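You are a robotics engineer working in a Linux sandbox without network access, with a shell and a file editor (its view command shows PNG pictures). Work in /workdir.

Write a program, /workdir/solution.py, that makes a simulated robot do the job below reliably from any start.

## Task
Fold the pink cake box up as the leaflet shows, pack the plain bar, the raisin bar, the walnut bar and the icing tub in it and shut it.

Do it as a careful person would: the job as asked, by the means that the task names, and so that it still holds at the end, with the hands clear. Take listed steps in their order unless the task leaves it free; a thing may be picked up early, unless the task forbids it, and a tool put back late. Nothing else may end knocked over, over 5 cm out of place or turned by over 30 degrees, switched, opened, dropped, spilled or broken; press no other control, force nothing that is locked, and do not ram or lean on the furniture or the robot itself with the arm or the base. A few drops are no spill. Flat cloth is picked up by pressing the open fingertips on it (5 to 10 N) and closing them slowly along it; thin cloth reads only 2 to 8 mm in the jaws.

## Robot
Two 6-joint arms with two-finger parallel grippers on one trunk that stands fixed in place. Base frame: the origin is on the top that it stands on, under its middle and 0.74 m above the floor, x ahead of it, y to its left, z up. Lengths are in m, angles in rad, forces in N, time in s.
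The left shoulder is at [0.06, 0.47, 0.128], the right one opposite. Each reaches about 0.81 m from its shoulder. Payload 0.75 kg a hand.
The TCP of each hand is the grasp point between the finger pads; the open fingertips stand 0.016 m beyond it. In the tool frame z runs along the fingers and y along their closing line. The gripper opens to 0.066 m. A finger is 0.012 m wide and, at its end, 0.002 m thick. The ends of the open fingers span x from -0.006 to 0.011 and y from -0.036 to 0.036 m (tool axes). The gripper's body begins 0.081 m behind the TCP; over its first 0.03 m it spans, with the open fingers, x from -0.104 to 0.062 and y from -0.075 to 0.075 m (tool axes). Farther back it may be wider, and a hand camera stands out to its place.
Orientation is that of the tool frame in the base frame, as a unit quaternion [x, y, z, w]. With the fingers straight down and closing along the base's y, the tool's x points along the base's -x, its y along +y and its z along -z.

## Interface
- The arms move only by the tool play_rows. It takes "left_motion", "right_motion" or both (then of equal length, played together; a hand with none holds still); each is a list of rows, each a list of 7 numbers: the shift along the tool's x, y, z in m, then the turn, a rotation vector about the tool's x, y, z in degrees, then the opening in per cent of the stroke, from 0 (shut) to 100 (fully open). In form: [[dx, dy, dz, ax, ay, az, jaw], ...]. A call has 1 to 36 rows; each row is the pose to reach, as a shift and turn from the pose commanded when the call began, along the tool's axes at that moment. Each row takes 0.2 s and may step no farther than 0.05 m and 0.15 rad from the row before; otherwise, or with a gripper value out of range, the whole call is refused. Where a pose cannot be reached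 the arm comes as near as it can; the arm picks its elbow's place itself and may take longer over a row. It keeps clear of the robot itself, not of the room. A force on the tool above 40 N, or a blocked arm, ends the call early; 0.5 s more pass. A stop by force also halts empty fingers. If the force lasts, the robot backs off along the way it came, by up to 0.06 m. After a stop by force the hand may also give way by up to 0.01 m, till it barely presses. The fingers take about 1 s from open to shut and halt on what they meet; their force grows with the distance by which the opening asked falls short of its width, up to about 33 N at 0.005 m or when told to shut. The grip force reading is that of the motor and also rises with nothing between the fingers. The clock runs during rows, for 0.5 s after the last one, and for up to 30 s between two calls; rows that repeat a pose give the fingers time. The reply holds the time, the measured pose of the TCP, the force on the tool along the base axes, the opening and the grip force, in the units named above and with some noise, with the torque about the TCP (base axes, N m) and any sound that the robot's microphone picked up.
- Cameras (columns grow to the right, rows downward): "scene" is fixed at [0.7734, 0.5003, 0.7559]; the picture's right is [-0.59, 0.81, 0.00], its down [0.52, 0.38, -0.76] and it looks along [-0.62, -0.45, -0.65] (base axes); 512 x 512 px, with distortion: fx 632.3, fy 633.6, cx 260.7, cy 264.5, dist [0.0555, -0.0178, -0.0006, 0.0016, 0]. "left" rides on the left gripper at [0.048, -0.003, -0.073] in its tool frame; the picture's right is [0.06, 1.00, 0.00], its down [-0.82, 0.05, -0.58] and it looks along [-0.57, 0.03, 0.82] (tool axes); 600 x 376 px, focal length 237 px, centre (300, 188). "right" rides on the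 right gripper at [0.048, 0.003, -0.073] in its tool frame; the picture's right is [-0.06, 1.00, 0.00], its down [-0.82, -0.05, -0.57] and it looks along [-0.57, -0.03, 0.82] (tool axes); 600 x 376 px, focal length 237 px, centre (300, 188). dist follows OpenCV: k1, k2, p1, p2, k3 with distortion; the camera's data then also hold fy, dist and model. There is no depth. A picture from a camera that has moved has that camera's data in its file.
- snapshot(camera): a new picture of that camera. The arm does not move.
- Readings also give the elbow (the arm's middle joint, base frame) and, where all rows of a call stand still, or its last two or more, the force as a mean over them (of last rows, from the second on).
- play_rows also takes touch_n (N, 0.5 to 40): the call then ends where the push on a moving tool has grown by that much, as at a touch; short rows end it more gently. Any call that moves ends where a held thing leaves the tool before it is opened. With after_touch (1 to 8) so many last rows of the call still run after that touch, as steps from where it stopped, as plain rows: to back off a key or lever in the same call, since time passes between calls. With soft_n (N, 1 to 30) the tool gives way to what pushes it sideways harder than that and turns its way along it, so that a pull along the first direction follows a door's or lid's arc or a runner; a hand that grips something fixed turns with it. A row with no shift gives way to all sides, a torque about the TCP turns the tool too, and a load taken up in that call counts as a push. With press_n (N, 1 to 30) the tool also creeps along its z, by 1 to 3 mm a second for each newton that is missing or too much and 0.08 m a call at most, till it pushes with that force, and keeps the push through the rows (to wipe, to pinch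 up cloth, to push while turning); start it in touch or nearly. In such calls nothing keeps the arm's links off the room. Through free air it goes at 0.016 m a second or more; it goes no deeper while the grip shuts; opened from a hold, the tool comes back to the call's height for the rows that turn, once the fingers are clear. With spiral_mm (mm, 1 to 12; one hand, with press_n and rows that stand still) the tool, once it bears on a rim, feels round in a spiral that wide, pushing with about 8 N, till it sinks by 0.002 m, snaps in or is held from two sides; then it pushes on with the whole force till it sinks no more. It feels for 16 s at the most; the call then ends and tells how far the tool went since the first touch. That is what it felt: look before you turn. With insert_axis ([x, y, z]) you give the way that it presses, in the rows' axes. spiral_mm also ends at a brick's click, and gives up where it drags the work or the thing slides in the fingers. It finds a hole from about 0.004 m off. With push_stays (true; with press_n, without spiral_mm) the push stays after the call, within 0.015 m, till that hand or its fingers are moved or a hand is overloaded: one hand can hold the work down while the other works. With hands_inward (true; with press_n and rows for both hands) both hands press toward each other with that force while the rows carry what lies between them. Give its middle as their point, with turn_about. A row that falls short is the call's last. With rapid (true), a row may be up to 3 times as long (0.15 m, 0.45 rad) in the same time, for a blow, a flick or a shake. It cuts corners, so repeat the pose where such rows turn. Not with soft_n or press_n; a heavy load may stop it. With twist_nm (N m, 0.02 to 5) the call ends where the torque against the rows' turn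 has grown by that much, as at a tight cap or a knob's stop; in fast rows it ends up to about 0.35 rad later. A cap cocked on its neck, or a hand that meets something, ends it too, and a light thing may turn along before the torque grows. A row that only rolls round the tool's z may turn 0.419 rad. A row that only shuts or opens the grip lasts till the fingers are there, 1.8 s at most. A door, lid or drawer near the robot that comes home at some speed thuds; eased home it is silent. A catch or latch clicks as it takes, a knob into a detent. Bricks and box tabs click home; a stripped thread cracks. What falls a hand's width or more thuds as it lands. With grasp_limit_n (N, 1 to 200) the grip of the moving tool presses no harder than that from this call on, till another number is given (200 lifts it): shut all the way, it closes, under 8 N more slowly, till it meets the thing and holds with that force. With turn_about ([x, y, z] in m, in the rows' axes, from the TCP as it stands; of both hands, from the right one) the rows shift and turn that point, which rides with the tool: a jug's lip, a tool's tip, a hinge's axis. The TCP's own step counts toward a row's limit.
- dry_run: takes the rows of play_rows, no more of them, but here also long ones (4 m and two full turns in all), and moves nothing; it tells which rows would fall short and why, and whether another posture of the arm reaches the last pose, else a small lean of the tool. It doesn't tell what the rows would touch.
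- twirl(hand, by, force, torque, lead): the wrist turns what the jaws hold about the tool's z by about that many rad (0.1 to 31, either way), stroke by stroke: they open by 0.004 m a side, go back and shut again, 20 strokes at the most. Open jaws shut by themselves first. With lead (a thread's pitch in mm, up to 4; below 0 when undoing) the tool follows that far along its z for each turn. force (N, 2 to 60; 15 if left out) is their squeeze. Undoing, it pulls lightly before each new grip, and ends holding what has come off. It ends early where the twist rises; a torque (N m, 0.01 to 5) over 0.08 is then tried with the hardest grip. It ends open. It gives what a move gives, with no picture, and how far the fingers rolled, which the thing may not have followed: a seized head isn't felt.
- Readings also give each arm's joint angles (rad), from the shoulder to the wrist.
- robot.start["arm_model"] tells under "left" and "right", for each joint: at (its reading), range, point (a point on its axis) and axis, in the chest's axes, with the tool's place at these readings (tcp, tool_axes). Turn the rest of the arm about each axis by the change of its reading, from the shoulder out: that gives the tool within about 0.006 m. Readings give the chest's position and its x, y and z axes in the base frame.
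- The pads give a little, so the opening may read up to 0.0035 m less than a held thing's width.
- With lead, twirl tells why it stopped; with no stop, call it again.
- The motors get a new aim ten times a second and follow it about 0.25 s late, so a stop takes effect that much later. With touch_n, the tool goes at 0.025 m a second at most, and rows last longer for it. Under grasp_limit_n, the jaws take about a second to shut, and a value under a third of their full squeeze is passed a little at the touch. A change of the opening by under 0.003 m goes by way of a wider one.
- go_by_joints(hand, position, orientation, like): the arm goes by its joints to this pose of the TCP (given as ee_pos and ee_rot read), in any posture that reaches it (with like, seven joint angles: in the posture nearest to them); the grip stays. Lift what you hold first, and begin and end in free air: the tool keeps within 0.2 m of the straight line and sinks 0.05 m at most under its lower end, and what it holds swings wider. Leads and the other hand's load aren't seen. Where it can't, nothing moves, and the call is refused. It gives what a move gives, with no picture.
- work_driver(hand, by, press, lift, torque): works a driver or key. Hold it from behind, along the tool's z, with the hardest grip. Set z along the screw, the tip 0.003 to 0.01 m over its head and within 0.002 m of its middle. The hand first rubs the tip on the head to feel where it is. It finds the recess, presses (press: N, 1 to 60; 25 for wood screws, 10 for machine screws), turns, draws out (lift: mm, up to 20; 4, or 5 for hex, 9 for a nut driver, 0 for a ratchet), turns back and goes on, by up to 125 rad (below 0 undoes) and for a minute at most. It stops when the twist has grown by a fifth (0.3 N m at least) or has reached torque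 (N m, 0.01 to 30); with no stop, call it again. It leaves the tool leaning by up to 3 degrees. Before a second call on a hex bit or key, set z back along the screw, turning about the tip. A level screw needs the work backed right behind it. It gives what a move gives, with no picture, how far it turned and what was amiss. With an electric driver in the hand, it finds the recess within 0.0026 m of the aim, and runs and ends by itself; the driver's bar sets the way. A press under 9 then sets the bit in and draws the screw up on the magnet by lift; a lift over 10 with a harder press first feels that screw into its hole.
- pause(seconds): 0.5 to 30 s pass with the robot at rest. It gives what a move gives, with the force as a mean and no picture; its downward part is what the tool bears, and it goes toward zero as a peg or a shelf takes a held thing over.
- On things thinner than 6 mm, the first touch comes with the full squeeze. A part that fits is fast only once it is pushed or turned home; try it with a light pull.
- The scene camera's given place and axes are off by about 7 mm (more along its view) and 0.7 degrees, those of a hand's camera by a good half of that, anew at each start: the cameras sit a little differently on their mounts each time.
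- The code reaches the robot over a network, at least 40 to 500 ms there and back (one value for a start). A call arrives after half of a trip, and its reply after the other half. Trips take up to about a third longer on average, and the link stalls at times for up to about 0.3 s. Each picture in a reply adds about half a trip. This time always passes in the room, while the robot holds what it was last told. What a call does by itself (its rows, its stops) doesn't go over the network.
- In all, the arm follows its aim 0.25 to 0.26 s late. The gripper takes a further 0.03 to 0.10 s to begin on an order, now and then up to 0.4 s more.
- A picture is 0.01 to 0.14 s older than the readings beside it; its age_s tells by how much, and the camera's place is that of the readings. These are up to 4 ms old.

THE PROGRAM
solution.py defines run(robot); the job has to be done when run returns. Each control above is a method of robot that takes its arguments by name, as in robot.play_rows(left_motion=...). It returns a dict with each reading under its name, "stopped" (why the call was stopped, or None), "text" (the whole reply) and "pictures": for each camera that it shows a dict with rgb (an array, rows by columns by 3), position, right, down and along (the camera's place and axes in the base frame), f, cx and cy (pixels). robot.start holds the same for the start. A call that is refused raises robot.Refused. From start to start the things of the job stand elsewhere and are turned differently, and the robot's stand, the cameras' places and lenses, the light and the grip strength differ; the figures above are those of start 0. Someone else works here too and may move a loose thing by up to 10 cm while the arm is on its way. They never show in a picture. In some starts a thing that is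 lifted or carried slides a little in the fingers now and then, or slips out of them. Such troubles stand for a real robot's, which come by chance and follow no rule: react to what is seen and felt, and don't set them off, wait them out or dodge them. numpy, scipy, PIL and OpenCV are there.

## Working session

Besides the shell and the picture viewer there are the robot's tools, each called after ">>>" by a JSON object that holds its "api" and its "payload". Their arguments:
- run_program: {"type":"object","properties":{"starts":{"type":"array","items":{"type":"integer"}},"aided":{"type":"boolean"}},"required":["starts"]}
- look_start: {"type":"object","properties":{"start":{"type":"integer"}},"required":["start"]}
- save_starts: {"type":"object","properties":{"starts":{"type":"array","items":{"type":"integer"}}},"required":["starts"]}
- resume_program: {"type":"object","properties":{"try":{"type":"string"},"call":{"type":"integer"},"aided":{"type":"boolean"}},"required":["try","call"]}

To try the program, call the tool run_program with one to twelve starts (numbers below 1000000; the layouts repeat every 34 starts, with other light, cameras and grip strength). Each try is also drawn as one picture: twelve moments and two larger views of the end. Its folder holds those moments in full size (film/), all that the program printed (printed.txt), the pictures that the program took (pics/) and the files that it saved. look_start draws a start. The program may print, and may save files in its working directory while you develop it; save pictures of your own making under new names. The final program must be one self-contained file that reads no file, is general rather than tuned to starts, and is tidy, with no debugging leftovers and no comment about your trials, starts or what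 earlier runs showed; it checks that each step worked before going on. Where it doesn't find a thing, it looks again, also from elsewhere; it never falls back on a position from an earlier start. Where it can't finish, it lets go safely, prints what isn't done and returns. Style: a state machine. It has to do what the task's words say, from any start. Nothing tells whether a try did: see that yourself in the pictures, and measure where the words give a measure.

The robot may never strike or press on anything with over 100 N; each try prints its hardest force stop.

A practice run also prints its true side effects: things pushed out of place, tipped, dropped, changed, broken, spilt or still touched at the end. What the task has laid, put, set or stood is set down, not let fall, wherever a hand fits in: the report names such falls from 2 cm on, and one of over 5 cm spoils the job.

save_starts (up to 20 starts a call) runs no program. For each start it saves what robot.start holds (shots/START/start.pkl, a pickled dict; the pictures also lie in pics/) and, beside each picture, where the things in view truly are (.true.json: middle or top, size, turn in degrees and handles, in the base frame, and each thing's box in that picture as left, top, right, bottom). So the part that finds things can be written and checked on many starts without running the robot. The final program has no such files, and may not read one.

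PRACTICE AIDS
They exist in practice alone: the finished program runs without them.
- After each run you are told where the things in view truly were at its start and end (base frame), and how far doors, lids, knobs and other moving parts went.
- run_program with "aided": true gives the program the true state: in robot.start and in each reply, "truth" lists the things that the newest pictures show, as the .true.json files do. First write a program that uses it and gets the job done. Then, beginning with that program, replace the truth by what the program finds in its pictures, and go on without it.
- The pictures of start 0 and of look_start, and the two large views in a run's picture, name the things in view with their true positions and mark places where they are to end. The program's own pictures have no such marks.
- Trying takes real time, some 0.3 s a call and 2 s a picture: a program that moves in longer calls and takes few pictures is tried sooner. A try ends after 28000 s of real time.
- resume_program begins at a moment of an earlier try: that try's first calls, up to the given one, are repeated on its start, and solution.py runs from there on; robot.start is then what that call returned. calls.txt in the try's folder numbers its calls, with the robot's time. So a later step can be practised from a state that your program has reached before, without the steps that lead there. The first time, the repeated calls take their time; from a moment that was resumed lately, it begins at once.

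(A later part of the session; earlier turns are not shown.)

```bash
cd /workdir; cat src/p2_rig.py src/p3_vision.py
```

```text
# ---------------------------------------------------------------- moving the arms

JOINT_FRICTION = vec(1.7, 12, 8, 2.7, 4, 2.7) / 1000
JOINT_STIFFNESS = vec(70, 170, 185, 100, 130, 9) * 1000
ROWS_PER_CALL = 36


def camera_mount(side):
    """Place and axes of a hand's camera in the frame of the fingertips."""
    along = unit(vec(-0.574, 0.034 * side, 0.818))
    right = vec(0.06 * side, 0.998, 0)
    right = unit(right - along * (right @ along))
    return vec(47.7, -2.7 * side, -73.2 - FINGERTIP), np.column_stack([right, np.cross(along, right), along])


def sag(side, q):
    """How far each joint's command lies beyond the joint when it only bears the arm."""
    axes, places, _, hand = chain(side, q)

    def rise(joint, arm):
        return np.cross(axes[joint], arm)[2]

    return vec(0, 44e-6 * rise(1, places[3] - places[1]), 23e-6 * rise(2, places[3] - places[2]),
               rise(3, 0.010 * hand[:, 2] - 0.0023 * hand[:, 0]), rise(4, 0.004 * hand[:, 2] - 0.001 * hand[:, 0]), 0)


def give(side, q, force):
    """How far each joint's command must lead for the fingertips to push with a force."""
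    axes, places, tip, _ = chain(side, q)
    return np.cross(axes, tip - places) @ force / JOINT_STIFFNESS


def stride(side, start, end):
    """The way between two postures, in rows of the greatest length."""
    (tip, hand), (new_tip, new_hand) = forward(side, start), forward(side, end)
    return max(np.linalg.norm(new_tip - tip) / 44, np.linalg.norm(turn_of(new_hand @ hand.T)) / 0.14)


class Arm:
    """One arm: its readings, their errors, and what it is believed to have been told."""

    def __init__(self, side, reading):
        self.side, self.name = side, "left" if side == LEFT else "right"
        self.errors = np.zeros(15)  # joint offsets, shift of the base, shift and turn of the camera
        self.way = np.zeros(6)  # the way each joint last went, -1 to 1
        self.jaw = STROKE
        self.read(reading)
        self.resync()

    def read(self, reading):
        self.q = np.delete(reading[self.name + "_joint angles"], 2)
        self.force = vec(*reading[self.name + "_force"])
        self.width = 1000 * reading[self.name + "_width"]

    def resync(self):
        """Take the arm as standing free where it is read."""
        self.aim = self.q.copy()
        self.told = self.q + sag(self.side, self.q) + JOINT_FRICTION * self.way

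    def relocate(self, aim):
        """Take the command as lying elsewhere than was believed."""
        self.aim, self.told = aim, self.told + aim - self.aim

    def pose(self, q=None, errors=None):
        """True pose of the fingertips."""
        errors = self.errors if errors is None else errors
        tip, hand = forward(self.side, (self.q if q is None else q) + errors[:6])
        return tip + errors[6:9], hand

    def camera(self, q, errors=None):
        errors = self.errors if errors is None else errors
        (tip, hand), (place, axes) = self.pose(q, errors), camera_mount(self.side)
        return tip + hand @ (place + errors[9:12]), hand @ turn(errors[12:15]) @ axes

    def joints(self, tip, hand, near=None):
        near = self.aim if near is None else near
        return inverse(self.side, tip - self.errors[6:9], hand, near) - self.errors[:6]

    def posture(self, tip, hand, wrist=1):
        """The joint angles for a pose with the wrist bent the usual way (1) or the other (-1)."""
        q = self.joints(tip, hand)
        return q if q[4] * wrist > 0 else self.joints(tip, hand, q * vec(1, 1, 1, 1, -1, 1) + vec(0, 0, 0, np.pi, 0, np.pi))

    def leaning(self, waypoint, force):
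        """The waypoint to command so that the fingertips rest at this one while they push with a force."""
        tip, hand, jaw = waypoint
        q = self.joints(tip, hand)
        return (*self.pose(q + give(self.side, q, force)), jaw)

    def line(self, waypoints, step=20.0, swing=7.0, after=None):
        """Rows along straight lines through (tip, hand, jaw) waypoints; None keeps a part as it is."""
        q, jaw = after[-1] if after else (self.aim, self.jaw)
        (tip, hand), rows = self.pose(q), []
        for waypoint in waypoints:
            new_tip, new_hand, new_jaw = (*waypoint, None, None)[:3]
            shift = np.zeros(3) if new_tip is None else new_tip - tip
            twist = np.zeros(3) if new_hand is None else turn_of(new_hand @ hand.T)
            opening = 0.0 if new_jaw is None else new_jaw - jaw
            count = int(max(np.linalg.norm(shift) / step, np.degrees(np.linalg.norm(twist)) / swing,
                            abs(opening) / 13) + 0.999) or 1
            for k in np.arange(1, count + 1) / count:
                q = self.joints(tip + shift * k, turn(twist * k) @ hand, q)
                rows.append((q, jaw + opening * k))
            tip, hand, jaw = tip + shift, turn(twist) @ hand, jaw + opening
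        return rows

    def still(self, count):
        return [(self.aim, self.jaw)] * count

    def sweep(self, goal, jaw=None):
        """Rows straight through the joints to a posture."""
        postures = np.linspace(self.aim, goal, 13)
        count = int(15 * max(stride(self.side, a, b) for a, b in zip(postures, postures[1:]))) + 1
        return [(self.aim + (goal - self.aim) * (k + 1) / count, self.jaw if jaw is None else jaw)
                for k in range(count)]

    def command(self, rows):
        """The commands for rows, led by what sag and friction will take away and cut to the length of a step."""
        commands = []
        for q, jaw in rows:
            if (q < JOINT_RANGE[:, 0]).any() or (q > JOINT_RANGE[:, 1]).any():
                raise Setback(f"a pose is beyond the joints of the {self.name} arm")
            self.way = np.clip(self.way + (q - self.aim) / (0.001 + 0.5 * JOINT_FRICTION), -1, 1)
            told = q + sag(self.side, q) + JOINT_FRICTION * self.way
            count = int(stride(self.side, self.told, told)) + 1
            commands += [(self.told + (told - self.told) * (k + 1) / count, jaw) for k in range(count)]
            self.aim, self.jaw, self.told = q, jaw, told
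        return commands

    def encode(self, start, commands):
        """Commands as the robot takes them: shifts and turns from the command at the start."""
        tip, hand = forward(self.side, start)
        motion = []
        for told, jaw in commands:
            new_tip, new_hand = forward(self.side, told)
            shift = hand.T @ (new_tip - tip - (new_hand[:, 2] - hand[:, 2]) * FINGERTIP) / 1000
            motion.append([*map(float, shift), *map(float, np.degrees(turn_of(hand.T @ new_hand))),
                           float(np.clip(100 * jaw / STROKE, 0, 100))])
        return motion


class Rig:
    """Both arms and the cameras."""

    def __init__(self, robot):
        self.robot = robot
        self.arms = {side: Arm(side, robot.start) for side in SIDES}
        self.scene_pose = None
        self.reply = robot.start
        self.clicks = 0

    def take(self, reply):
        self.reply = reply
        self.clicks += str(reply.get("heard")).count("click")
        for arm in self.arms.values():
            arm.read(reply)

    def play(self, rows, free=True, **options):
        """Play rows of one arm or both; free tells that the hands end touching nothing."""
        commands = {arm: [(arm.told, arm.jaw)] + arm.command(own) for arm, own in rows.items()}
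        length = max(map(len, commands.values()))
        commands = {arm: own + own[-1:] * (length - len(own)) for arm, own in commands.items()}
        for last in range(0, length - 1, ROWS_PER_CALL):
            motions = {arm.name + "_motion": arm.encode(own[last][0], own[last + 1:last + 1 + ROWS_PER_CALL])
                       for arm, own in commands.items()}
            self.take(self.robot.play_rows(**motions, **options))
            if self.reply["stopped"]:
                break
        stopped = self.reply["stopped"]
        if free or stopped:
            for arm in rows:
                arm.resync()
        if stopped:
            raise Stopped(stopped)

    def move(self, arm, *waypoints, step=20.0, swing=7.0, free=True, **options):
        self.play({arm: arm.line(waypoints, step, swing)}, free, **options)

    def settle(self, arm, tip, hand, tolerance=1.5):
        """Take out what a move through free air has left undone."""
        for _ in range(3):
            now_tip, now_hand = arm.pose()
            if np.linalg.norm(now_tip - tip) < tolerance and np.linalg.norm(turn_of(hand @ now_hand.T)) < 0.02:
                break
            self.move(arm, (tip, hand), (None,))
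        if np.linalg.norm(arm.pose()[0] - tip) > 7:
            raise Setback(f"the {arm.name} hand does not get to its place")

    def reach(self, arm, *waypoints, **options):
        self.move(arm, *waypoints, **options)
        self.settle(arm, *waypoints[-1][:2])

    def swing(self, arm, goal, jaw=None):
        """Go to a posture straight through the joints."""
        if goal[4] * arm.q[4] < 0:
            tip, hand = forward(arm.side, goal)
            self.take(self.robot.go_by_joints(
                hand=arm.name, position=list(map(float, (tip - hand[:, 2] * FINGERTIP) / 1000)),
                orientation=list(map(float, Rotation.from_matrix(hand).as_quat())),
                like=list(map(float, np.insert(goal, 2, 0.0)))))
            arm.resync()
        self.play({arm: arm.sweep(goal, jaw)})

    def press(self, rows, force):
        """Play rows while pressing down on what lies just below the fingertips."""
        down = unit(sum(forward(arm.side, arm.told)[1].T @ -UP for arm in rows))
        self.play(rows, False, press_n=force, insert_axis=list(map(float, down)))
        for arm in rows:
            (tip, hand), sunk = arm.pose(arm.aim), arm.pose(arm.q + give(arm.side, arm.q, -force * UP))[0]
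            arm.relocate(arm.joints(vec(tip[0], tip[1], sunk[2]), hand))

    def pin(self, arm, force):
        """Press straight down on what lies just below the fingertips, and keep pressing."""
        tip, hand = forward(arm.side, arm.told)
        way = unit(forward(arm.side, arm.told + give(arm.side, arm.told, -UP))[0] - tip)
        self.play({arm: arm.still(12)}, False, press_n=float(force * -way[2]), push_stays=True,
                  insert_axis=list(map(float, hand.T @ way)))
        arm.relocate(arm.q + give(arm.side, arm.q, -force * UP))

    def pause(self, seconds):
        self.take(self.robot.pause(seconds=seconds))

    def look(self, arm=None):
        """A new picture of a hand's camera, or of the scene camera."""
        name = arm.name if arm else "scene"
        view = View(self.robot.snapshot(camera=name)["pictures"][name])
        if arm:
            place, axes = camera_mount(arm.side)
            hand = view.axes @ axes.T
            view.arm, view.q = arm, inverse(arm.side, view.place - hand @ place, hand, arm.q)
            view.place, view.axes = arm.camera(view.q)
        elif self.scene_pose:
            view.place, view.axes = self.scene_pose
        return view


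# ---------------------------------------------------------------- seeing the card

def sample(image, uv):
    return ndimage.map_coordinates(image, [uv[..., 1], uv[..., 0]], order=1, mode="nearest")


class View:
    """A picture, its camera, and which of its pixels show card or bare table."""

    def __init__(self, picture):
        self.rgb = np.asarray(picture["rgb"])
        self.place = 1000 * vec(*picture["position"])
        self.axes = Rotation.from_matrix(np.column_stack([picture[k] for k in ("right", "down", "along")])).as_matrix()
        self.focal = vec(picture["f"], picture.get("fy") or picture["f"])
        self.centre = vec(picture["cx"], picture["cy"])
        self.lens = picture.get("dist")
        self.arm = self.q = None
        red, green, blue = np.moveaxis(cv2.GaussianBlur(self.rgb.astype(np.float32), (0, 0), 0.7) + 4, 2, 0)
        self.magenta, self.warmth, self.light = np.log(red * blue / green ** 2), np.log(red / blue), red
        self.rosiness = (red + blue) / 2 - green
        likely = (self.magenta > 0.17) & (red > 110) & (np.abs(self.warmth - 0.25) < 0.3)
        magenta, warmth = (np.median(self.magenta[likely]), np.median(self.warmth[likely])) if likely.sum() > 300 \
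            else (0.33, 0.25)
        self.card = ((self.magenta > magenta - 0.17) & (np.abs(self.warmth - warmth - 0.03) < 0.2)
                     & (red > 70)).astype(np.float32)
        self.table = ((self.magenta < magenta - 0.39) & (np.abs(self.warmth - warmth + 0.25) < 0.2)
                      & (green > 60)).astype(np.float32)

    def project(self, points):
        local = (points - self.place) @ self.axes
        depth = np.maximum(local[..., 2], 5.0)
        x, y = local[..., 0] / depth, local[..., 1] / depth
        if self.lens is not None:
            k1, k2, p1, p2, k3 = self.lens
            r = np.minimum(x * x + y * y, 1.0)
            gain = 1 + k1 * r + k2 * r ** 2 + k3 * r ** 3
            x, y = x * gain + 2 * p1 * x * y + p2 * (r + 2 * x * x), y * gain + p1 * (r + 2 * y * y) + 2 * p2 * x * y
        return np.stack([x, y], -1) * self.focal + self.centre

    def holds(self, uv):
        rows, columns = self.card.shape
        return (uv[..., 0] > 1) & (uv[..., 0] < columns - 2) & (uv[..., 1] > 1) & (uv[..., 1] < rows - 2)

    def cover(self, polygons):
        """Mask of what some polygons in space cover in the picture."""
        mask = np.zeros(self.card.shape, np.uint8)
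        for corners in polygons:
            depth, kept = (corners - self.place) @ self.axes[:, 2] - 10, []
            for a, b, da, db in zip(corners, np.roll(corners, -1, 0), depth, np.roll(depth, -1)):
                kept += [a] * int(da > 0) + ([a + (b - a) * da / (da - db)] if da * db < 0 else [])
            if len(kept) > 2:
                cv2.fillPoly(mask, [np.round(self.project(np.array(kept)) * 8).astype(np.int32)], 1, cv2.LINE_8, 3)
        return mask

    def on_plane(self, image, xs, ys, height):
        """An image laid out on a level plane: rows along x, columns along y."""
        grid = np.stack(np.meshgrid(xs, ys, [height], indexing="ij"), -1)[:, :, 0]
        uv = self.project(grid)
        uv[(grid - self.place) @ self.axes[:, 2] < 10] = -9
        return cv2.remap(image, *np.moveaxis(uv.astype(np.float32), 2, 0), cv2.INTER_LINEAR)


def find_blank(views, cell=4.0):
    """The flat blank's rough place, by trying every place and turn on the table; and the share of it that shows."""
    xs, ys = np.arange(-320, 720, cell), np.arange(-640, 560, cell)
    card = np.max([view.on_plane(view.card, xs, ys, 2) for view in views], 0)
    table = np.max([view.on_plane(view.table, xs, ys, 2) for view in views], 0)
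    half, best = int(320 / cell), (-np.inf, None)
    for yaw in range(-60, 61, 2):
        shape = np.zeros((2 * half + 1, 2 * half + 1), np.float32)
        for corners in Box(0, 0, yaw).outlines().values():
            cv2.fillPoly(shape, [np.round((corners[:, 1::-1] / cell + half) * 8).astype(np.int32)], 1, cv2.LINE_8, 3)
        border = cv2.dilate(shape, np.ones((9, 9))) - shape
        score = (cv2.matchTemplate(card, shape - border, cv2.TM_CCORR)
                 - cv2.matchTemplate(table, shape, cv2.TM_CCORR)) / shape.sum()
        i, j = np.unravel_index(np.argmax(score), score.shape)
        if score[i, j] > best[0]:
            best = (score[i, j], Box(xs[i + half], ys[j + half], yaw))
    return best[1], best[0]


def find_table_edge(views):
    """The x at which the table's top ends in front."""
    xs, ys = np.arange(240, 460, 1.0), np.arange(-420, 420, 2.0)
    votes = 0
    for view in views:
        table = view.on_plane(view.table, xs, ys, 0)
        other = view.on_plane(1 - np.maximum(view.table, view.card), xs, ys, 0)
        inside, beyond = (ndimage.uniform_filter1d(a, 16, 0) for a in (table, other))
        votes = votes + (inside[:-16] * beyond[16:]).sum(1)
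    return float(xs[np.argmax(votes) + 8] - 0.5)


def match_edges(view, box, radius):
    """Pair the box's silhouette with the card's edges in a picture: points, panels, gradients and misses in px."""
    frames, outlines = box.frames(), box.outlines()
    points = np.vstack([RIMS[name][0] @ axes.T + shift for name, (axes, shift) in frames.items()])
    ways = np.vstack([RIMS[name][1] @ axes.T for name, (axes, _) in frames.items()])
    owners = np.concatenate([[k] * len(RIMS[name][0]) for k, name in enumerate(frames)])
    faces = np.array([axes[:, 2] for axes, _ in frames.values()])[owners]
    uv = view.project(points)
    slope = np.stack([view.project(points + e * 0.1) - uv for e in np.eye(3)], -1) * 10
    normal = unit(np.einsum("nij,nj->ni", slope, ways)) @ np.array([[0, 1], [-1, 0]])
    cover = view.cover(outlines.values()).astype(np.float32)
    sides = [np.max([sample(cover, uv + s * d * normal) for d in (2.5, 5)], 0) > 0.3 for s in (1, -1)]
    normal[sides[0]] *= -1
    gradient = np.einsum("ni,nij->nj", normal, slope)
    keep = (sides[0] != sides[1]) & view.holds(uv) & ((points - view.place) @ view.axes[:, 2] > 25)
    points, owners, normal, gradient, uv, faces = (a[keep] for a in (points, owners, normal, gradient, uv, faces))
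    uv = uv + normal * HALF_CARD * np.abs((gradient * faces).sum(1))[:, None]

    offsets = np.arange(-radius - 3, radius + 3.1, 0.5)
    line = uv[:, None] + offsets[:, None] * normal[:, None]
    card, bare, inside = (np.cumsum(np.pad(a, ((0, 0), (1, 0))), 1) / 6 for a in (
        sample(view.card, line), sample(view.table, line), view.holds(line).astype(float)))
    score = (2 * card[:, 6:-6] - card[:, :-12] - card[:, 12:]) * (inside[:, 12:] - inside[:, :-12] > 1.99)
    offsets, each = offsets[5:-6] + 0.25, np.arange(len(uv))
    best = np.argmax(score + 0.3 * (bare[:, 12:] - bare[:, 6:-6]) - 0.3 * np.abs(offsets) / radius, 1)
    miss = offsets[best]
    profile = sample(view.rosiness, uv[:, None] + (miss[:, None] + np.arange(-3, 3.1, 0.5))[..., None] * normal[:, None])
    high, low = profile[:, :2].mean(1)[:, None], profile[:, -2:].mean(1)[:, None]
    miss = miss + 6.5 * (np.clip((profile - low) / np.maximum(high - low, 1), 0, 1).mean(1) - 0.5)
    beyond = uv + (miss + 3)[:, None] * normal
    weight = np.where(sample(view.table, beyond) > 0.5, 1.0, np.where(sample(view.light, beyond) > 75, 0.4, 0.1))
    weight = weight * (score[each, best] > 0.7)
    return points, owners, gradient, miss, weight


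def fit_box(views, box, radii, place_sd=(1e-3,) * 3, angle_sd=None, camera_sd=(1.0, 0.004)):
    """Move the box, its creases and the cameras, each within its doubt, till the silhouettes fit the pictures.

    Gives the box, the information matrix (box, creases, cameras) and the number of edge points that agree.
    """
    angle_sd = angle_sd or {}
    box, names, order = box.bent({}), list(angle_sd), list(PANELS)
    first = 3 + len(names)
    prior = 1 / vec(*place_sd, *angle_sd.values(), *([camera_sd[0]] * 3 + [camera_sd[1]] * 3) * len(views)) ** 2
    total = np.zeros(len(prior))
    carried = {name: [name] for name in names}
    for family in carried.values():
        for name in HINGES:
            family += [name] if PANELS[name][0] in family else []
    for radius in radii:
        frames, blocks = box.frames(), []
        for k, view in enumerate(views):
            points, owners, gradient, miss, weight = match_edges(view, box, radius)
            slopes = np.zeros((len(points), len(prior)))
            slopes[:, :2] = gradient[:, :2]
            slopes[:, 2] = np.radians(np.cross(points - box.at(0, 0, 0), gradient)[:, 2])
            for column, name in enumerate(names, 3):
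                (axes, shift), (_, crease, axis, _) = frames[name], PANELS[name]
                moment = np.cross(points - axes @ vec(*crease, 0) - shift, gradient) @ (axes @ vec(*axis, 0))
                slopes[:, column] = np.radians(moment) * np.isin(owners, [order.index(n) for n in carried[name]])
            slopes[:, first + 6 * k:first + 6 * k + 6] = -np.c_[gradient, np.cross(points - view.place, gradient)]
            blocks.append((slopes, miss, weight))
        slopes, miss, weight = (np.concatenate(parts) for parts in zip(*blocks))
        scale, trust = max(radius / 4, 0.7), weight / (1 + (miss / radius) ** 2)
        for _ in range(6):
            information = slopes.T @ (slopes * trust[:, None]) / (2 * scale) ** 2
            step = np.linalg.solve(information + np.diag(prior), slopes.T @ (trust * miss) / (2 * scale) ** 2 - prior * total)
            trust = weight / (1 + ((miss - slopes @ step) / scale) ** 2) ** 2
        total += step
        box.place += step[:3]
        for name, change in zip(names, step[3:]):
            box.angles[name] += change
        for view, change in zip(views, step[first:].reshape(-1, 6)):
            view.place, view.axes = view.place + change[:3], turn(change[3:]) @ view.axes
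    return box, information, float(trust.sum())


ERROR_SD = vec(0.012, 0.012, 0.012, 0.06, 0.05, 0.06, 5, 5, 5, 3, 3, 3, 0.005, 0.005, 0.005)


FINGER_CORNERS = np.array([[7.0, -33.3, 0], [7.0, 33.3, 0]])


def corner_rays(arm, errors):
    """Where the far corners of the open fingertips lie before the hand's camera, at unit depth."""
    place, axes = camera_mount(arm.side)
    local = (FINGER_CORNERS - place - errors[9:12]) @ turn(errors[12:15]) @ axes
    return local[:, :2] / local[:, 2:]


def find_fingertips(arm, views):
    """The same corners as the pictures show them: the fingers are what stays dark in all of them."""
    light = np.percentile([view.light for view in views], 85, axis=0)
    rays = []
    for ray, inward in zip(corner_rays(arm, np.zeros(15)), (1, -1)):
        offsets = np.stack(np.meshgrid(*[np.arange(-28, 28, 0.25)] * 2), -1)
        uv = ray * views[0].focal + views[0].centre + offsets
        patch = sample(light, uv)
        dark = uv[patch < 0.45 * np.percentile(patch, 2) + 0.55 * np.percentile(patch, 90)]
        if not 0.03 < len(dark) / patch.size < 0.7:
            return None
        rays.append((dark[np.argmax(dark @ vec(0.55 * inward, -0.84))] - views[0].centre) / views[0].focal)
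    return np.array(rays)


def calibrate(rig, box, sightings, fingertips):
    """The arms' errors and the blank's place that best explain where the hand cameras were seen to be.

    A sighting is (arm, joints, camera place and axes in the box frame, root of their information matrix).
    """
    def misfit(x):
        errors, there = {RIGHT: x[3:18] * ERROR_SD, LEFT: x[18:] * ERROR_SD}, Box(*(box.place + x[:3]))
        parts = [x[:3] / 50, x[3:]]
        for arm, q, place, axes, root in sightings:
            own_place, own_axes = arm.camera(q, errors[arm.side])
            miss = root @ np.r_[there.axes.T @ (own_place - there.at(0, 0, 0)) - place,
                                turn_of(there.axes.T @ own_axes @ axes.T)]
            parts.append(miss / (1 + (miss @ miss) / 20) ** 0.35)
        for arm, rays in fingertips.items():
            miss = (corner_rays(arm, errors[arm.side]) - rays).ravel() / 0.005
            parts.append(miss / (1 + (miss @ miss) / 20) ** 0.35)
        return np.concatenate(parts)

    start = np.r_[np.zeros(3), rig.arms[RIGHT].errors / ERROR_SD, rig.arms[LEFT].errors / ERROR_SD]
    result = least_squares(misfit, start, method="lm", xtol=1e-4, ftol=1e-4)
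    rig.arms[RIGHT].errors, rig.arms[LEFT].errors = result.x[3:18] * ERROR_SD, result.x[18:] * ERROR_SD
    return Box(*(box.place + result.x[:3])), result.fun[33:]


def sight(view, box, doubt):
    """Where a hand's camera was, seen from the flat blank; None if too little of the blank shows."""
    radii = [r for r in (50, 50, 35, 35, 25, 18, 12, 8, 6, 4, 3, 3) if r <= 50 * doubt]
    _, information, support = fit_box([view], box, radii, camera_sd=(20 * doubt, 0.08 * doubt))
    if support < 40:
        return None
    into_box = np.kron(np.eye(2), box.axes.T)
    spread = np.linalg.inv(information[3:, 3:] + np.diag([1e-4] * 3 + [10.0] * 3))
    spread = into_box @ spread @ into_box.T + np.diag([0.6 ** 2] * 3 + [0.002 ** 2] * 3)
    return (view.arm, view.q, box.axes.T @ (view.place - box.at(0, 0, 0)), box.axes.T @ view.axes,
            np.linalg.inv(np.linalg.cholesky(spread)))
```

```bash
cd /workdir; cat src/p4_moves.py src/p5_sight.py
```

```text
# ---------------------------------------------------------------- moves in the frame of the box

PARKED = vec(0.2, -0.45, 1.75, 0, 1.7, 0)


def facing(side, heading, pitch, roll=0.0):
    """A tool that points from its arm's side toward the other; headings above 0 turn it toward the robot."""
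    return tool(-side * (90 + heading), pitch, -side * roll)


class Moves:
    """Waypoints are (fingertips, hand, jaw). Points are given in the box frame with y toward the arm's side."""

    def __init__(self, robot):
        self.rig = Rig(robot)
        self.arms = self.rig.arms
        self.box = None
        self.holder = None

    def mirrored(self, side, vector):
        return self.box.axes @ (vec(*vector) * (1, side, 1))

    def station(self, side, point, attitude, jaw=0.0, panel="floor", angles=None, finger=None):
        """A waypoint in a panel's frame; with finger, the point is the fingertip that lies that way."""
        axes, shift = self.box.bent(angles or {}).frames()[panel]
        hand, tip = facing(side, *attitude), vec(point[0], side * point[1], point[2] - HALF_CARD * (panel == "floor"))
        if finger is not None:
            tip -= hand[:, 1] * np.sign(hand[:, 1] @ (vec(*finger) * (1, side, 1))) * jaw / 2
        return axes @ tip + shift, axes @ hand, jaw

    def fork(self, side, first, second, way, panel="floor", angles=None):
        """A waypoint that has the two fingertips at two points of a panel's frame, pointing about that way."""
        axes, shift = self.box.bent(angles or {}).frames()[panel]
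        first, second, way = (axes @ (vec(*v) * (1, side, 1)) for v in (first, second, way))
        across = side * unit(first - second)
        along = unit(way - across * (way @ across))
        hand = np.column_stack([np.cross(across, along), across, along])
        return shift + (first + second) / 2, hand, float(np.linalg.norm(first - second))

    def on_panel(self, side, panel, point, angles):
        """Where a point of the flat blank comes to lie in the box frame."""
        axes, shift = Box(0, 0, 0, self.box.angles | angles).frames()[panel]
        return (axes @ (vec(*point) * (1, side, 1)) + shift) * (1, side, 1)

    def pushing(self, side, waypoint, force):
        """The waypoint to command so that the fingertips rest at this one while they push with a force."""
        return self.arms[side].leaning(waypoint, self.mirrored(side, force))

    def enter(self, side, waypoint, offset=(0, 0, 90), wrist=1):
        """Swing to a place beside a waypoint, and go straight in from there, slowly at the end."""
        arm, (tip, hand, jaw), offset = self.arms[side], waypoint, self.mirrored(side, offset)
        self.rig.swing(arm, arm.posture(tip + offset, hand, wrist), jaw)
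        rows = arm.line([(tip + 14 * unit(offset), hand)])
        self.rig.play({arm: rows + arm.line([waypoint], 5, after=rows)})
        self.rig.settle(arm, tip, hand)

    def follow(self, side, waypoints, step=7.0, swing=5.0):
        """Go through waypoints in touch with the card."""
        self.rig.move(self.arms[side], *waypoints, step=step, swing=swing, free=False)

    def track(self, side, waypoints, lead=(0, 0, 0), limit=12):
        """Go through waypoints one by one, leading by what the card's push has held the fingertips back.

        A waypoint may end with the force that is expected there.
        """
        arm, lead = self.arms[side], vec(*lead)
        for tip, hand, jaw, *force in waypoints:
            self.follow(side, [self.pushing(side, (tip + lead, hand, jaw), force or (0, 0, 0))], 9, 6)
            lead = np.clip(lead + 0.8 * (tip - arm.pose()[0]), -limit, limit)
        return lead

    def bear(self, side, goal, way):
        """Push on one way in small steps, till the fingertips are level with a goal or the force is great."""
        arm, way = self.arms[side], self.mirrored(side, way)
        for _ in range(5):
            wanting = (goal - arm.pose()[0]) @ way
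            if wanting < 0.8 or np.linalg.norm(arm.force) > 27:
                break
            tip, hand = arm.pose(arm.aim)
            self.follow(side, [(tip + way * min(wanting + 0.5, 4), hand), (None,)])

    @contextmanager
    def straining(self):
        """A stop inside only ends the push early; the holding hand, which it has eased, presses anew."""
        try:
            yield
        except Stopped:
            self.rig.pin(*self.holder)

    def leave(self, side, *offsets):
        """Let a hand's push go, then draw it off by offsets, the first one slowly."""
        arm = self.arms[side]
        start, hand = arm.pose()
        tips = [start + self.mirrored(side, offset) for offset in offsets]
        rows = arm.line([(start, hand), (tips[0],)], 8)
        self.rig.play({arm: rows + arm.line([(tip,) for tip in tips[1:]], 25, after=rows)})

    def hold(self, side, x, y, attitude, force=24):
        """Pin the card to the table with the shut fingertips."""
        self.enter(side, self.station(side, (x, y, 8), attitude), (0, 20, 100))
        self.rig.pin(self.arms[side], force)
        self.holder = self.arms[side], force

    def release(self, side):
        self.holder = None
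        self.leave(side, (0, 0, 25), (0, 20, 110))

    def both(self, postures):
        """Take both hands, open, to postures high over the table."""
        for arm in self.arms.values():
            if arm.q[4] < 0:
                self.rig.swing(arm, PARKED)
        self.rig.play({arm: arm.sweep(postures[side], STROKE) for side, arm in self.arms.items()})

    def park(self):
        self.both({side: PARKED for side in SIDES})

    def retreat(self):
        """Let go of whatever the fingers touch and draw the hands back and up, the holding hand last."""
        holder, self.holder = self.holder, None
        if holder:
            self.rig.pin(*holder)
        for arm in sorted(self.arms.values(), key=lambda arm: bool(holder) and arm is holder[0]):
            tip, hand = arm.pose()
            if holder and arm is holder[0]:
                self.release(arm.side)
            elif tip[2] < 220:
                back = tip - 45 * hand[:, 2] + 5 * UP
                self.rig.move(arm, (tip, hand, min(arm.width + 14, STROKE)), (None,), (back,), step=8, grasp_limit_n=200)
                self.rig.move(arm, (back + max(160 - back[2], 40) * UP,))

    def viewpoint(self, side, target, hand, distance, slant=15):
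        """The posture in which a hand's camera sees a point; at a slant of 28 it lies between the fingertips."""
        camera = target - distance * hand @ vec(-sin(slant), 0, cos(slant))
        return self.arms[side].posture(camera - hand @ camera_mount(side)[0], hand)

    def look_from(self, side, *viewpoint):
        self.rig.swing(self.arms[side], self.viewpoint(side, *viewpoint), STROKE)
        return self.rig.look(self.arms[side])

    def note(self, *words):
        pass


# ---------------------------------------------------------------- looking

SURVEY = ((0, 88, 0, 330), (0, 70, 0, 210), (20, 75, 70, 260), (10, 55, 90, 220), (35, 55, 0, 260), (-15, 50, 0, 280),
          (-10, 60, -80, 230), (0, 80, -90, 200))


class Looks(Moves):
    """What is known of the box, the table's edge and the things to pack, and the looks that tell it."""

    def __init__(self, robot):
        super().__init__(robot)
        self.edge = None
        self.things = {}

    def find(self):
        self.park()
        self.box, share = find_blank([self.rig.look()])

    def survey(self):
        """Learn each arm's errors from pictures of the flat blank."""
        sightings, fingertips, seen_from = [], {}, []
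        for side in SIDES:
            arm, views = self.arms[side], []
            for heading, pitch, roll, distance in SURVEY:
                target = vec(max(self.box.place[0] - 10, 200), max(self.box.place[1], -60), 0)
                views.append(self.look_from(side, target, facing(side, heading, pitch, roll), distance, 28))
                seen = sight(views[-1], self.box, 1.0 if sum(s[0] is arm for s in sightings) < 3 else 0.5)
                if seen:
                    sightings.append(seen)
                    self.box, _ = calibrate(self.rig, self.box, sightings, fingertips)
            rays = find_fingertips(arm, views)
            if rays is not None:
                fingertips[arm] = rays
            seen_from += views
            self.park()
        self.box, misses = calibrate(self.rig, self.box, sightings, fingertips)
        for view in seen_from:
            view.place, view.axes = view.arm.camera(view.q)
        self.edge = find_table_edge(seen_from)
        self.note("survey", np.linalg.norm(misses[:6 * len(sightings)].reshape(-1, 6), axis=1), misses[6 * len(sightings):], self.edge)

    def watch(self):
        """Pictures of the box from the scene camera and from both sides."""
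        target = self.box.at(-20, 0, 30)
        self.both({side: self.viewpoint(side, target, facing(side, 15, 57), 340, 20) for side in SIDES})
        views = [self.rig.look(arm) for arm in self.arms.values()]
        self.park()
        return views + [self.rig.look()]

    def observe(self):
        self.watch()

    def glance(self):
        self.rig.look()

    def seek(self, name):
        self.look_from(LEFT, vec(140, 265, 20), tool(-90, 90), 300)

    def spot(self, name):
        self.rig.look(self.arms[LEFT])
```

```bash
cd /workdir; cat src/p6_steps.py
```

```text
# ---------------------------------------------------------------- the steps

SLOTS = {"plain bar": (-20, -41), "raisin bar": (-20, 41), "walnut bar": (16, -36), "icing tub": (22, 42)}
SIDE_ROLL = ((10, 0), (25, 0), (40, 10), (48, 17), (55, 25), (62, 35), (68, 45), (72, 55), (76, 65), (78, 75), (80, 85),
             (83, 97), (85, 105))  # outer wall, and top and inner wall together


class Steps(Looks):
    """Each step is one attempt; it leaves in self.box what it expects to have come of it."""

    def drag(self, goal):
        """Slide the blank to a place with a fingertip on each side wall."""
        start, arms = self.box.place, list(self.arms.values())
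        way = goal - start

        def spot(side, place):
            y = next((y for y in range(118, 20, -14)
                      if all(Box(*end).at(-6, y * side, 0)[0] < self.edge - 15 for end in (start, goal))), 20)
            return Box(*place).at(-6, y * side, 8)

        def attitude(side, place):
            return Box(*place).axes @ facing(side, 30 * (self.box.angles["back"] > 20), 62)

        for side in SIDES:
            self.enter(side, (spot(side, start), attitude(side, start), 0), (0, 25, 100))
        self.rig.press({arm: arm.still(8) for arm in arms}, 8)
        lead = {arm: arm.pose(arm.aim)[0] - spot(arm.side, start) for arm in arms}
        shares = np.linspace(0, 1, int(np.hypot(*way[:2]) / 5 + abs(way[2]) / 2) + 3)[1:]
        places = [start + way * vec(min(k / 0.7, 1), min(k / 0.7, 1), max(k - 0.2, 0) / 0.8) for k in shares]
        self.rig.press({arm: arm.line([(spot(arm.side, place) + lead[arm], attitude(arm.side, place))
                                       for place in places], 50) for arm in arms}, 8)
        for _ in range(3):
            misses = {arm: (spot(arm.side, goal) - arm.pose()[0]) * (1, 1, 0) for arm in arms}
            if max(map(np.linalg.norm, misses.values())) < 3:
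                break
            self.rig.press({arm: arm.line([(arm.pose(arm.aim)[0] + misses[arm],), (None,)], 4) for arm in arms}, 8)
        self.box = Box(*goal, self.box.angles)
        for side in SIDES:
            self.release(side)

    def slide_tray(self, side, goal):
        """Slide the tray to a place by a finished side wall."""
        def grip(jaw):
            return self.station(side, (0, 93.5, 38), (0, 86, 90), jaw)

        self.enter(side, grip(44), (0, 0, 70))
        self.follow(side, [grip(0)] * 3)
        self.box = Box(*goal, self.box.angles)
        self.follow(side, [grip(0)], 8, 3)
        self.follow(side, [grip(30)] * 2)
        self.leave(side, (0, 0, 30), (0, 20, 110))

    def back_wall(self, more):
        """Tip the blank over the table's edge, slip a finger under the lid, raise it, grip it and overbend the wall."""
        def spatula(wall, lid, jaw):
            point = (ramp(wall, (10, 55), (-126, -145)), ramp(wall, (10, 55), (80, 71)), -jaw / 60)
            attitude = (ramp(wall, (15, 70), (12, self.slant)), ramp(wall, (15, 60), (30, 0)), ramp(wall, (5, 55), (-50, -90)))
            return self.station(RIGHT, point, attitude, jaw, "lid", {"back": wall, "lid": lid}, (0, 0, -1))

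        def fold(wall):
            force = vec(sin(wall), 0, cos(wall)) * ramp(wall, (80, 110, 150), (3.5, 5.5, 8))
            return self.pushing(RIGHT, spatula(wall, min(82 - wall, 0), 0), force)

        wall, lid = self.box.angles["back"], self.box.angles["lid"]
        if wall < 20:
            self.enter(LEFT, self.station(LEFT, (102, -72, 10), (10, 54, 0)), (0, 20, 70))
            tipped = self.station(LEFT, (99, -72, -16), (10, 54, 0))
            self.follow(LEFT, [tipped], 2.5)
            self.bear(LEFT, tipped[0], -UP)
            self.note("seesaw")
            beside, under = (self.station(RIGHT, (x, y, 10.5 + more), (12, 30, -50), 60, finger=(0, 0, -1))
                             for x, y in ((-129, 135), (-126, 82)))
            self.enter(RIGHT, beside, (0, 0, 120), -1)
            self.follow(RIGHT, [under], 10)
            self.leave(LEFT, (0, 0, 18), (0, 0, 60))
            self.hold(LEFT, 24, 5, (30, 52, 0), 26)
            self.glance()
            self.note("held")
            self.follow(RIGHT, [spatula(angle, 0, 60) for angle in range(20, 71, 10)])
        else:
            self.hold(LEFT, 24, 5, (30, 52, 0), 26)
            tip, hand, _ = spatula(wall, lid, 0)
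            self.enter(RIGHT, (tip, hand, 50), (-18, 90, 20), -1)
            self.follow(RIGHT, [spatula(wall, lid, 0)] * 3)
        self.follow(RIGHT, [spatula(75, 0, 4 * (wall < 20))] + [spatula(75, 0, 0)] * 4)
        self.note("gripped")
        if self.arms[RIGHT].width < 0.5:
            raise Setback("the lid is not between the fingers")
        with self.straining():
            self.follow(RIGHT, [fold(angle) for angle in np.linspace(80, 148, 8)])
            self.bear(RIGHT, spatula(159, -77, 0)[0], -UP)
            self.rig.pause(16 + 6 * more)
        self.note("overbent", {"back": 157, "lid": -75})
        self.follow(RIGHT, [spatula(angle, 81 - angle, 0) for angle in (145, 130, 115, 100)]
                    + [self.station(RIGHT, (-145, 71, 0), (self.slant, 0, -90), 44, "lid", {"back": 94, "lid": -26})])
        self.box = self.box.bent({"back": 84, "lid": -40})
        self.leave(RIGHT, (-8, 35, 8), (-18, 80, 18), (0, 80, 130))
        self.release(LEFT)

    slant = -24

    def front_wall(self, deepest):
        """Come up under the front wall where it hangs over the edge, and push it over."""
        def push(angle):
            radius = ramp(angle, (10, 90), (52, 44))
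            gap = ramp(angle, (90, 140), (5, 1.5))
            point = (61 + radius * cos(angle) + gap * sin(angle), 15, 1 + radius * sin(angle) - gap * cos(angle))
            return self.station(RIGHT, point, (45, ramp(angle, (90, 160), (40, 55)), 0))

        self.hold(LEFT, -18, 55, (15, 54, 0))
        self.enter(RIGHT, self.station(RIGHT, (135, 15, -18), (45, 40, 0)))
        self.follow(RIGHT, [self.station(RIGHT, (114, 15, -14), (45, 40, 0))] + [push(a) for a in range(15, 76, 15)])
        with self.straining():
            self.track(RIGHT, [push(angle) for angle in (90, 105, 120, 133, 143)], limit=16)
            self.bear(RIGHT, push(deepest)[0], (-sin(deepest), 0, cos(deepest)))
            self.rig.pause(15)
        self.note("overbent", {"front": 152})
        self.follow(RIGHT, [push(a) for a in range(140, 79, -15)])
        self.box = self.box.bent({"front": 89, ("front ear", LEFT): -18, ("front ear", RIGHT): -18})
        self.leave(RIGHT, (15, 10, 10), (30, 30, 80))
        self.release(LEFT)

    def ears(self, side, walls, deepest):
        """Sweep each ear round with one finger while the other keeps its wall upright."""
        def meet(angle, gap=0.0):
            heading, overlap = 30 * (end < 0), ramp(angle, (-40, 0), (19, 11))
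            x = 62.5 + gap - 56.5 * sin(angle) + overlap * (0.52 + heading / 50) + 35 * cos(self.box.angles[wall])
            return self.station(side, (end * x, 93.5 + 56.5 * cos(angle) - overlap, 22), (heading, 33, 0))

        def sweep(angle, outside=None):
            heading, radius = ramp(angle, (0, 90), (30, 14)) * (end < 0), ramp(angle, (0, 90, 150), (44, 38, 32))
            x, y = 61 - radius * sin(angle) + 3 * max(cos(angle), 0), 93.5 + radius * cos(angle) + 3 * sin(angle)
            outside = outside or ramp(angle, (15, 75, 110 + heading, 140 + heading / 2), (55, 84, 84, 64))
            jaw = (outside - x) * cos(heading) + max(93.5 - y, 0) * sin(heading)
            return self.station(side, (end * x, y, 22), (heading, 33, 0), np.clip(jaw, 0, STROKE), finger=(-end, 0, 0))

        self.hold(-side, -8, 25, (20, 62, 0), 26)
        for wall in walls:
            end, start = 1 if wall == "front" else -1, min(self.box.angles[wall + " ear", side], 0)
            self.enter(side, meet(start, 14), (14, 34, 48))
            self.follow(side, [meet(angle) for angle in np.linspace(start, 0, 4)]
                        + [sweep(angle) for angle in range(15, 121, 15)], 10)
            lead = self.track(side, [sweep(min(angle, deepest)) for angle in (130, 140, 148, deepest, deepest)])
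            self.rig.pause(2)
            self.note("swept")
            self.track(side, [sweep(138, 59), sweep(130, 56), sweep(130, 55)], lead * 0.5)
            self.note("squared")
            self.follow(side, [sweep(120, 62), sweep(105, 66), sweep(90, 72)], 12)
            self.box = self.box.bent({(wall + " ear", side): 87})
            self.leave(side, (0, 30, 5), (10, 50, 75))
        self.release(-side)

    def side_wall(self, side):
        """Come up under the inner wall's overhanging corner, roll it over the ears and pinch it to the outer wall."""
        def roll(outer, fold):
            angles = {("outer", side): outer, ("top", side): fold / 2, ("inner", side): fold / 2}
            x, radius = ramp(outer, (15, 65), (49, 0)), ramp(fold, (0, 70, 105, 150), (45, 43, 40, 46))
            point = self.on_panel(side, ("inner", side), (x, 157.7 + radius, -3), angles)
            attitude = (ramp(outer, (15, 65), (15, 0)), ramp(outer + fold, (30, 180, 240), (40, 66, 87)), 90)
            outside = ramp(fold, (85, 97, 120, 170), (116, 104, 101, 98))
            jaw = min((outside - point[1]) / sin(attitude[1]), 60) if fold >= 85 else ramp(fold, (20, 55), (0, 60))
            return self.station(side, point, attitude, max(jaw, 0) * (outer > 50), finger=(0, -1, 0))

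        def prop(outer):
            point = (0, 96 + 40 * cos(outer) + 4 * sin(outer), 40 * sin(outer) - 4 * cos(outer))
            return self.station(side, point, (0, ramp(outer, (40, 88), (26, 50)), 90), STROKE, finger=(0, 1, 0))

        def astride(jaw):
            return self.station(side, (0, 93, 13), (0, 87, 90), jaw)

        arm, angles = self.arms[side], self.box.angles
        outer, fold = angles["outer", side], angles["top", side] + angles["inner", side]
        self.hold(-side, -8, 25, (10, 63, 90))
        if outer + fold < 45:
            self.enter(side, self.station(side, (51, 232, -20), (15, 40, 90)))
            self.follow(side, [self.station(side, (50, 205, -18), (15, 40, 90))] + [roll(*a) for a in SIDE_ROLL[:3]])
            path = SIDE_ROLL[3:]
        else:
            self.enter(side, prop(min(outer, 80) - 14), (0, 60, 35))
            self.track(side, [prop(angle) for angle in np.linspace(min(outer, 80), 88, 4)])
            self.note("propped", {("outer", side): 85})
            path = SIDE_ROLL[-2:]
        lead = self.track(side, [roll(*stage) for stage in path])
        self.note("level", {("outer", side): 85, ("top", side): 52, ("inner", side): 52})
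        for _ in range(3):
            lead = self.track(side, [roll(*stage) for stage in ((86, 115), (87, 130), (88, 145), (89, 160))], lead)
            with self.straining():
                self.follow(side, [astride(14), astride(0), astride(0), astride(0)])
            self.note("pinched", {("outer", side): 90, ("top", side): 75, ("inner", side): 105})
            if arm.width < 8.5:
                break
            self.follow(side, [roll(89, 160), roll(87, 135), roll(86, 115)])
            lead = (0, 0, 0)
        with self.straining():
            self.rig.play({arm: arm.still(2)}, False, grasp_limit_n=self.squeeze)
            self.rig.pin(arm, 24)
        self.note("pulled down")
        self.rig.move(arm, (*arm.pose(), 30), (None,), grasp_limit_n=200)
        self.note("open")
        self.leave(side, (0, 0, 52), (0, 50, 110))
        self.release(-side)

    squeeze = 12

    def latch(self, side):
        """Press on a rolled wall's ridge, so that its tabs click into the floor."""
        self.enter(side, self.station(side, (-8, 90, 66), (0, 88, 0), 20), (0, 10, 60))
        self.rig.pin(self.arms[side], 26)
        self.note("pressed")
        self.release(side)

    def wing(self, side, more):
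        """Grip a wing and twist it in, then sweep it on with one finger and pinch it toward the lid."""
        def twist(angle, jaw, back=0.0, lid=-15):
            point = (-118 - 82 * cos(lid + 15) - back * cos(15), 118 + back * sin(15), 82 * sin(lid + 15))
            return self.station(side, point, (-75, 0, -90), jaw, ("wing", side), {"lid": -15, ("wing", side): angle})

        def sweep(angle, lid=-15, gap=0.0, up=0.0):
            x, radius = ramp(angle, (90, 159), (-190, -198)) - up, ramp(angle, (130, 159), (36, 40))
            off = ramp(angle, (90, 159), (5, 1)) + gap
            y, z = 88 + radius * cos(angle) + off * sin(angle), radius * sin(angle) - off * cos(angle)
            lean = 76 * sin(lid + 15)
            return self.fork(side, (x, y, z + lean), (x, min(y, 76) + gap, lean - 1.5 - gap), (0.83, -0.56, 0),
                             "lid", {"lid": -15})

        now = self.box.angles["wing", side]
        self.hold(-side, 18, 15, (0, 72, 90))
        if now < 20:
            self.enter(side, twist(now, 56, 0, self.box.angles["lid"]), (-20, 15, 55))
            self.follow(side, [twist(now, 0)] * 3)
            self.note("gripped", {"lid": -15})
            self.follow(side, [twist(angle, 0) for angle in range(14, 113, 14)], 9, 7)
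            self.rig.pause(2)
            self.follow(side, [twist(90, 0), twist(70, 0), twist(62, 24)], 9, 7)
            self.note("let go", {("wing", side): 60})
            self.rig.move(self.arms[side], twist(62, 24, 42), sweep(50, -30, 22, 40), sweep(50, -30, 16))
        else:
            self.enter(side, sweep(50, -30, 16), (-20, 25, 55))
        self.follow(side, [sweep(50, -30, 6), sweep(55, -20)])
        self.track(side, [sweep(angle) for angle in (62, 76, 90, 105, 120, 135, 147, 156 + more)])
        self.note("pinched", {("wing", side): 156})
        self.rig.pause(6)
        self.follow(side, [sweep(135, -28), sweep(110, -38), sweep(85, -40, 12)], 12)
        self.box = self.box.bent({("wing", side): 91, "lid": -31})
        self.leave(side, (-5, 30, 15), (-10, 70, 70))
        self.release(-side)

    def pick(self, name):
        """Go down to a thing, looking at it anew on the way, and grip it; gives the hand's lean."""
        arm, width = self.arms[LEFT], 46 if name == "icing tub" else 40

        def grip(height):
            place, heading = self.things[name]
            lean = ramp(np.hypot(place[0] - 60, place[1] - 470), (120, 150), (12, 0))
            return place + height * UP, tool(heading, 90 + lean), lean

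        self.seek(name)
        self.rig.swing(arm, arm.posture(*grip(75)[:2]), STROKE)
        self.spot(name)
        self.rig.reach(arm, (*grip(30)[:2], width + 20))
        self.spot(name)
        tip, hand, lean = grip(4)
        self.rig.move(arm, (tip, hand), step=6)
        self.rig.settle(arm, tip, hand)
        self.rig.move(arm, (None, None, 0), grasp_limit_n=20)
        self.note("gripped")
        if abs(arm.width - width + 1) > 5:
            raise Setback(f"the {name} is not between the fingers")
        return lean

    def pack(self, name):
        """Carry a thing into the box; those of the back row are then nudged up to the back wall."""
        arm, (x, y), tub = self.arms[LEFT], SLOTS[name], name == "icing tub"
        lean, width = self.pick(name), arm.width

        def at(x, z, tilt, jaw=0.0):
            return self.box.at(x, y, z), self.box.axes @ ry(np.radians(tilt)) @ tool(0 if tub else -90, 90 + lean), jaw

        tilt = 8 if x < 0 else 0 if tub else -4
        self.rig.move(arm, (arm.pose()[0] + 28 * UP,), step=10)
        self.rig.move(arm, (self.box.at(15, 165, 44), at(0, 0, 0)[1]))
        self.rig.look(arm)
        self.rig.move(arm, (self.box.at(15, 155, 74),), (self.box.at(15, 60, 74),), at(x, 70, tilt), at(x, 36, tilt))
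        self.rig.reach(arm, at(x, 14, tilt), step=8)
        self.rig.look(arm)
        self.note("low")
        self.rig.move(arm, at(x, 6 + abs(tilt) / 3, tilt), step=4)
        self.rig.move(arm, (None, None, width + 8), (None,), grasp_limit_n=200)
        self.note("open")
        if x < 0:
            self.follow(LEFT, [at(x + 2, 20, 22, width + 8), at(-39, 22, 26, width + 4)], 5)
            self.rig.move(arm, at(-28, 36, 22, width), at(0, 90, 4, width), step=12)
        else:
            self.rig.move(arm, at(x, 35, tilt, width + 8), at(x, 90, 0, width + 8), step=12)
        self.rig.move(arm, (self.box.at(20, 150, 105), at(0, 0, 0)[1]), step=30)

    def back_up(self):
        """Stand the left fingertips against the back wall."""
        def behind(gap):
            return self.station(LEFT, (-66 - gap, 38, 26), (-52, 48, -165))

        self.enter(LEFT, behind(20), (-10, 110, 60))
        self.rig.reach(self.arms[LEFT], behind(0), step=5)

    def back_off(self):
        self.leave(LEFT, (-18, 10, 8), (-30, 120, 70))

    def crease(self):
        """Grip the tuck by its corner and roll it and the lid forward, which creases both."""
        def grip(lid, tuck, jaw=0.0):
            return self.station(RIGHT, (-272, 67, 0), (-15, 0, -90), jaw, "tuck", {"lid": lid, "tuck": tuck})

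        start = vec(self.box.angles["lid"], self.box.angles["tuck"])
        upright = np.maximum(start, (14, 12))
        self.enter(RIGHT, grip(*start, 62), (0, 50, 15), -1)
        self.follow(RIGHT, [grip(*start)] * 3)
        self.note("gripped")
        self.follow(RIGHT, [grip(*angles) for angles in np.linspace(start, upright, 5)], 12, 6)
        self.note("half", {"lid": 14, "tuck": 12})
        self.back_up()
        self.follow(RIGHT, [grip(*angles) for angles in np.linspace(upright, (52, 84), 7)], 9, 6)
        self.note("rolled", {"lid": 52, "tuck": 84})
        self.rig.pause(3)
        self.follow(RIGHT, [grip(42, 70), grip(33, 56), grip(27, 46), grip(27, 46, 40)], 12, 6)
        self.box = self.box.bent({"lid": 22, "tuck": 46})
        self.leave(RIGHT, (0, 35, 0), (0, 70, 60))
        self.back_off()

    def shut(self):
        """Straddle the tuck's crease, bend the tuck in behind the front wall and press the lid home."""
        def straddle(lid, tuck, push=0.0, off_lid=0.0, off_tuck=0.0, radius=39):
            self.box.place[:2] = self.box.at(self.box.own(self.arms[LEFT].pose()[0])[0] + 69, 0, 0)[:2]
            angles = {"lid": lid, "tuck": tuck}
            on_lid = self.on_panel(RIGHT, "lid", (-220, -32, -2 - off_lid), angles)
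            on_tuck = self.on_panel(RIGHT, "tuck", (-238 - radius, -32, -2 - off_tuck), angles)
            way = np.cross((0, 1, 0), unit(on_tuck - on_lid)) - vec(0, 0.6, 0)
            return *self.fork(RIGHT, on_tuck, on_lid, way), -push * sin(lid), 0, -push * cos(lid)

        def go(lead, *stages):
            return self.track(RIGHT, (straddle(*stage) for stage in stages), lead)

        self.back_up()
        lid, tuck = self.box.angles["lid"], self.box.angles["tuck"]
        low = np.clip(lid, 50, 57)
        self.enter(RIGHT, straddle(lid, tuck, 0, 10, 10)[:3], (-10, 30, 50))
        lead = go((0, 0, 0), *((angle, tuck, 0, 0, 4) for angle in (lid, (lid + low) / 2, low, low)))
        self.note("lowered", {"lid": 50})
        lead = go(lead, (low, tuck + 8, 1.5, 1), (low, 72, 2.7, 3), (low + 1, 88, 3.6, 3), (low + 2, 101, 4.3, 2))
        lead = go(lead, (58, 110, 4.7, 1), (62, 111, 4.7), (66, 111, 4.7))
        self.note("entering", {"lid": 66, "tuck": 111})
        lead = go(lead, (70, 109, 4.7, 0, 0, 35), (74, 106, 4, 0, 0, 28), (77, 101, 2, 0, 0, 20))
        self.note("in", {"lid": 77, "tuck": 100})
        lead = go(lead * 0.5, (80, 97, 0, 0, 10, 15), (85, 93, 0, 0, 13, 18), (89, 90, 0, 0, 12, 18), (92, 88, 0, 0, 12, 18))
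        self.box = self.box.bent({"lid": 91, "tuck": 89})
        self.note("down")
        go(lead, (92, 88, 0, 0, 5, 18), (92, 88, 0, 0, 0, 18))
        self.note("squared")
        self.rig.pause(5)
        self.leave(RIGHT, (12, 0, 16), (15, 30, 100))
        self.back_off()
```

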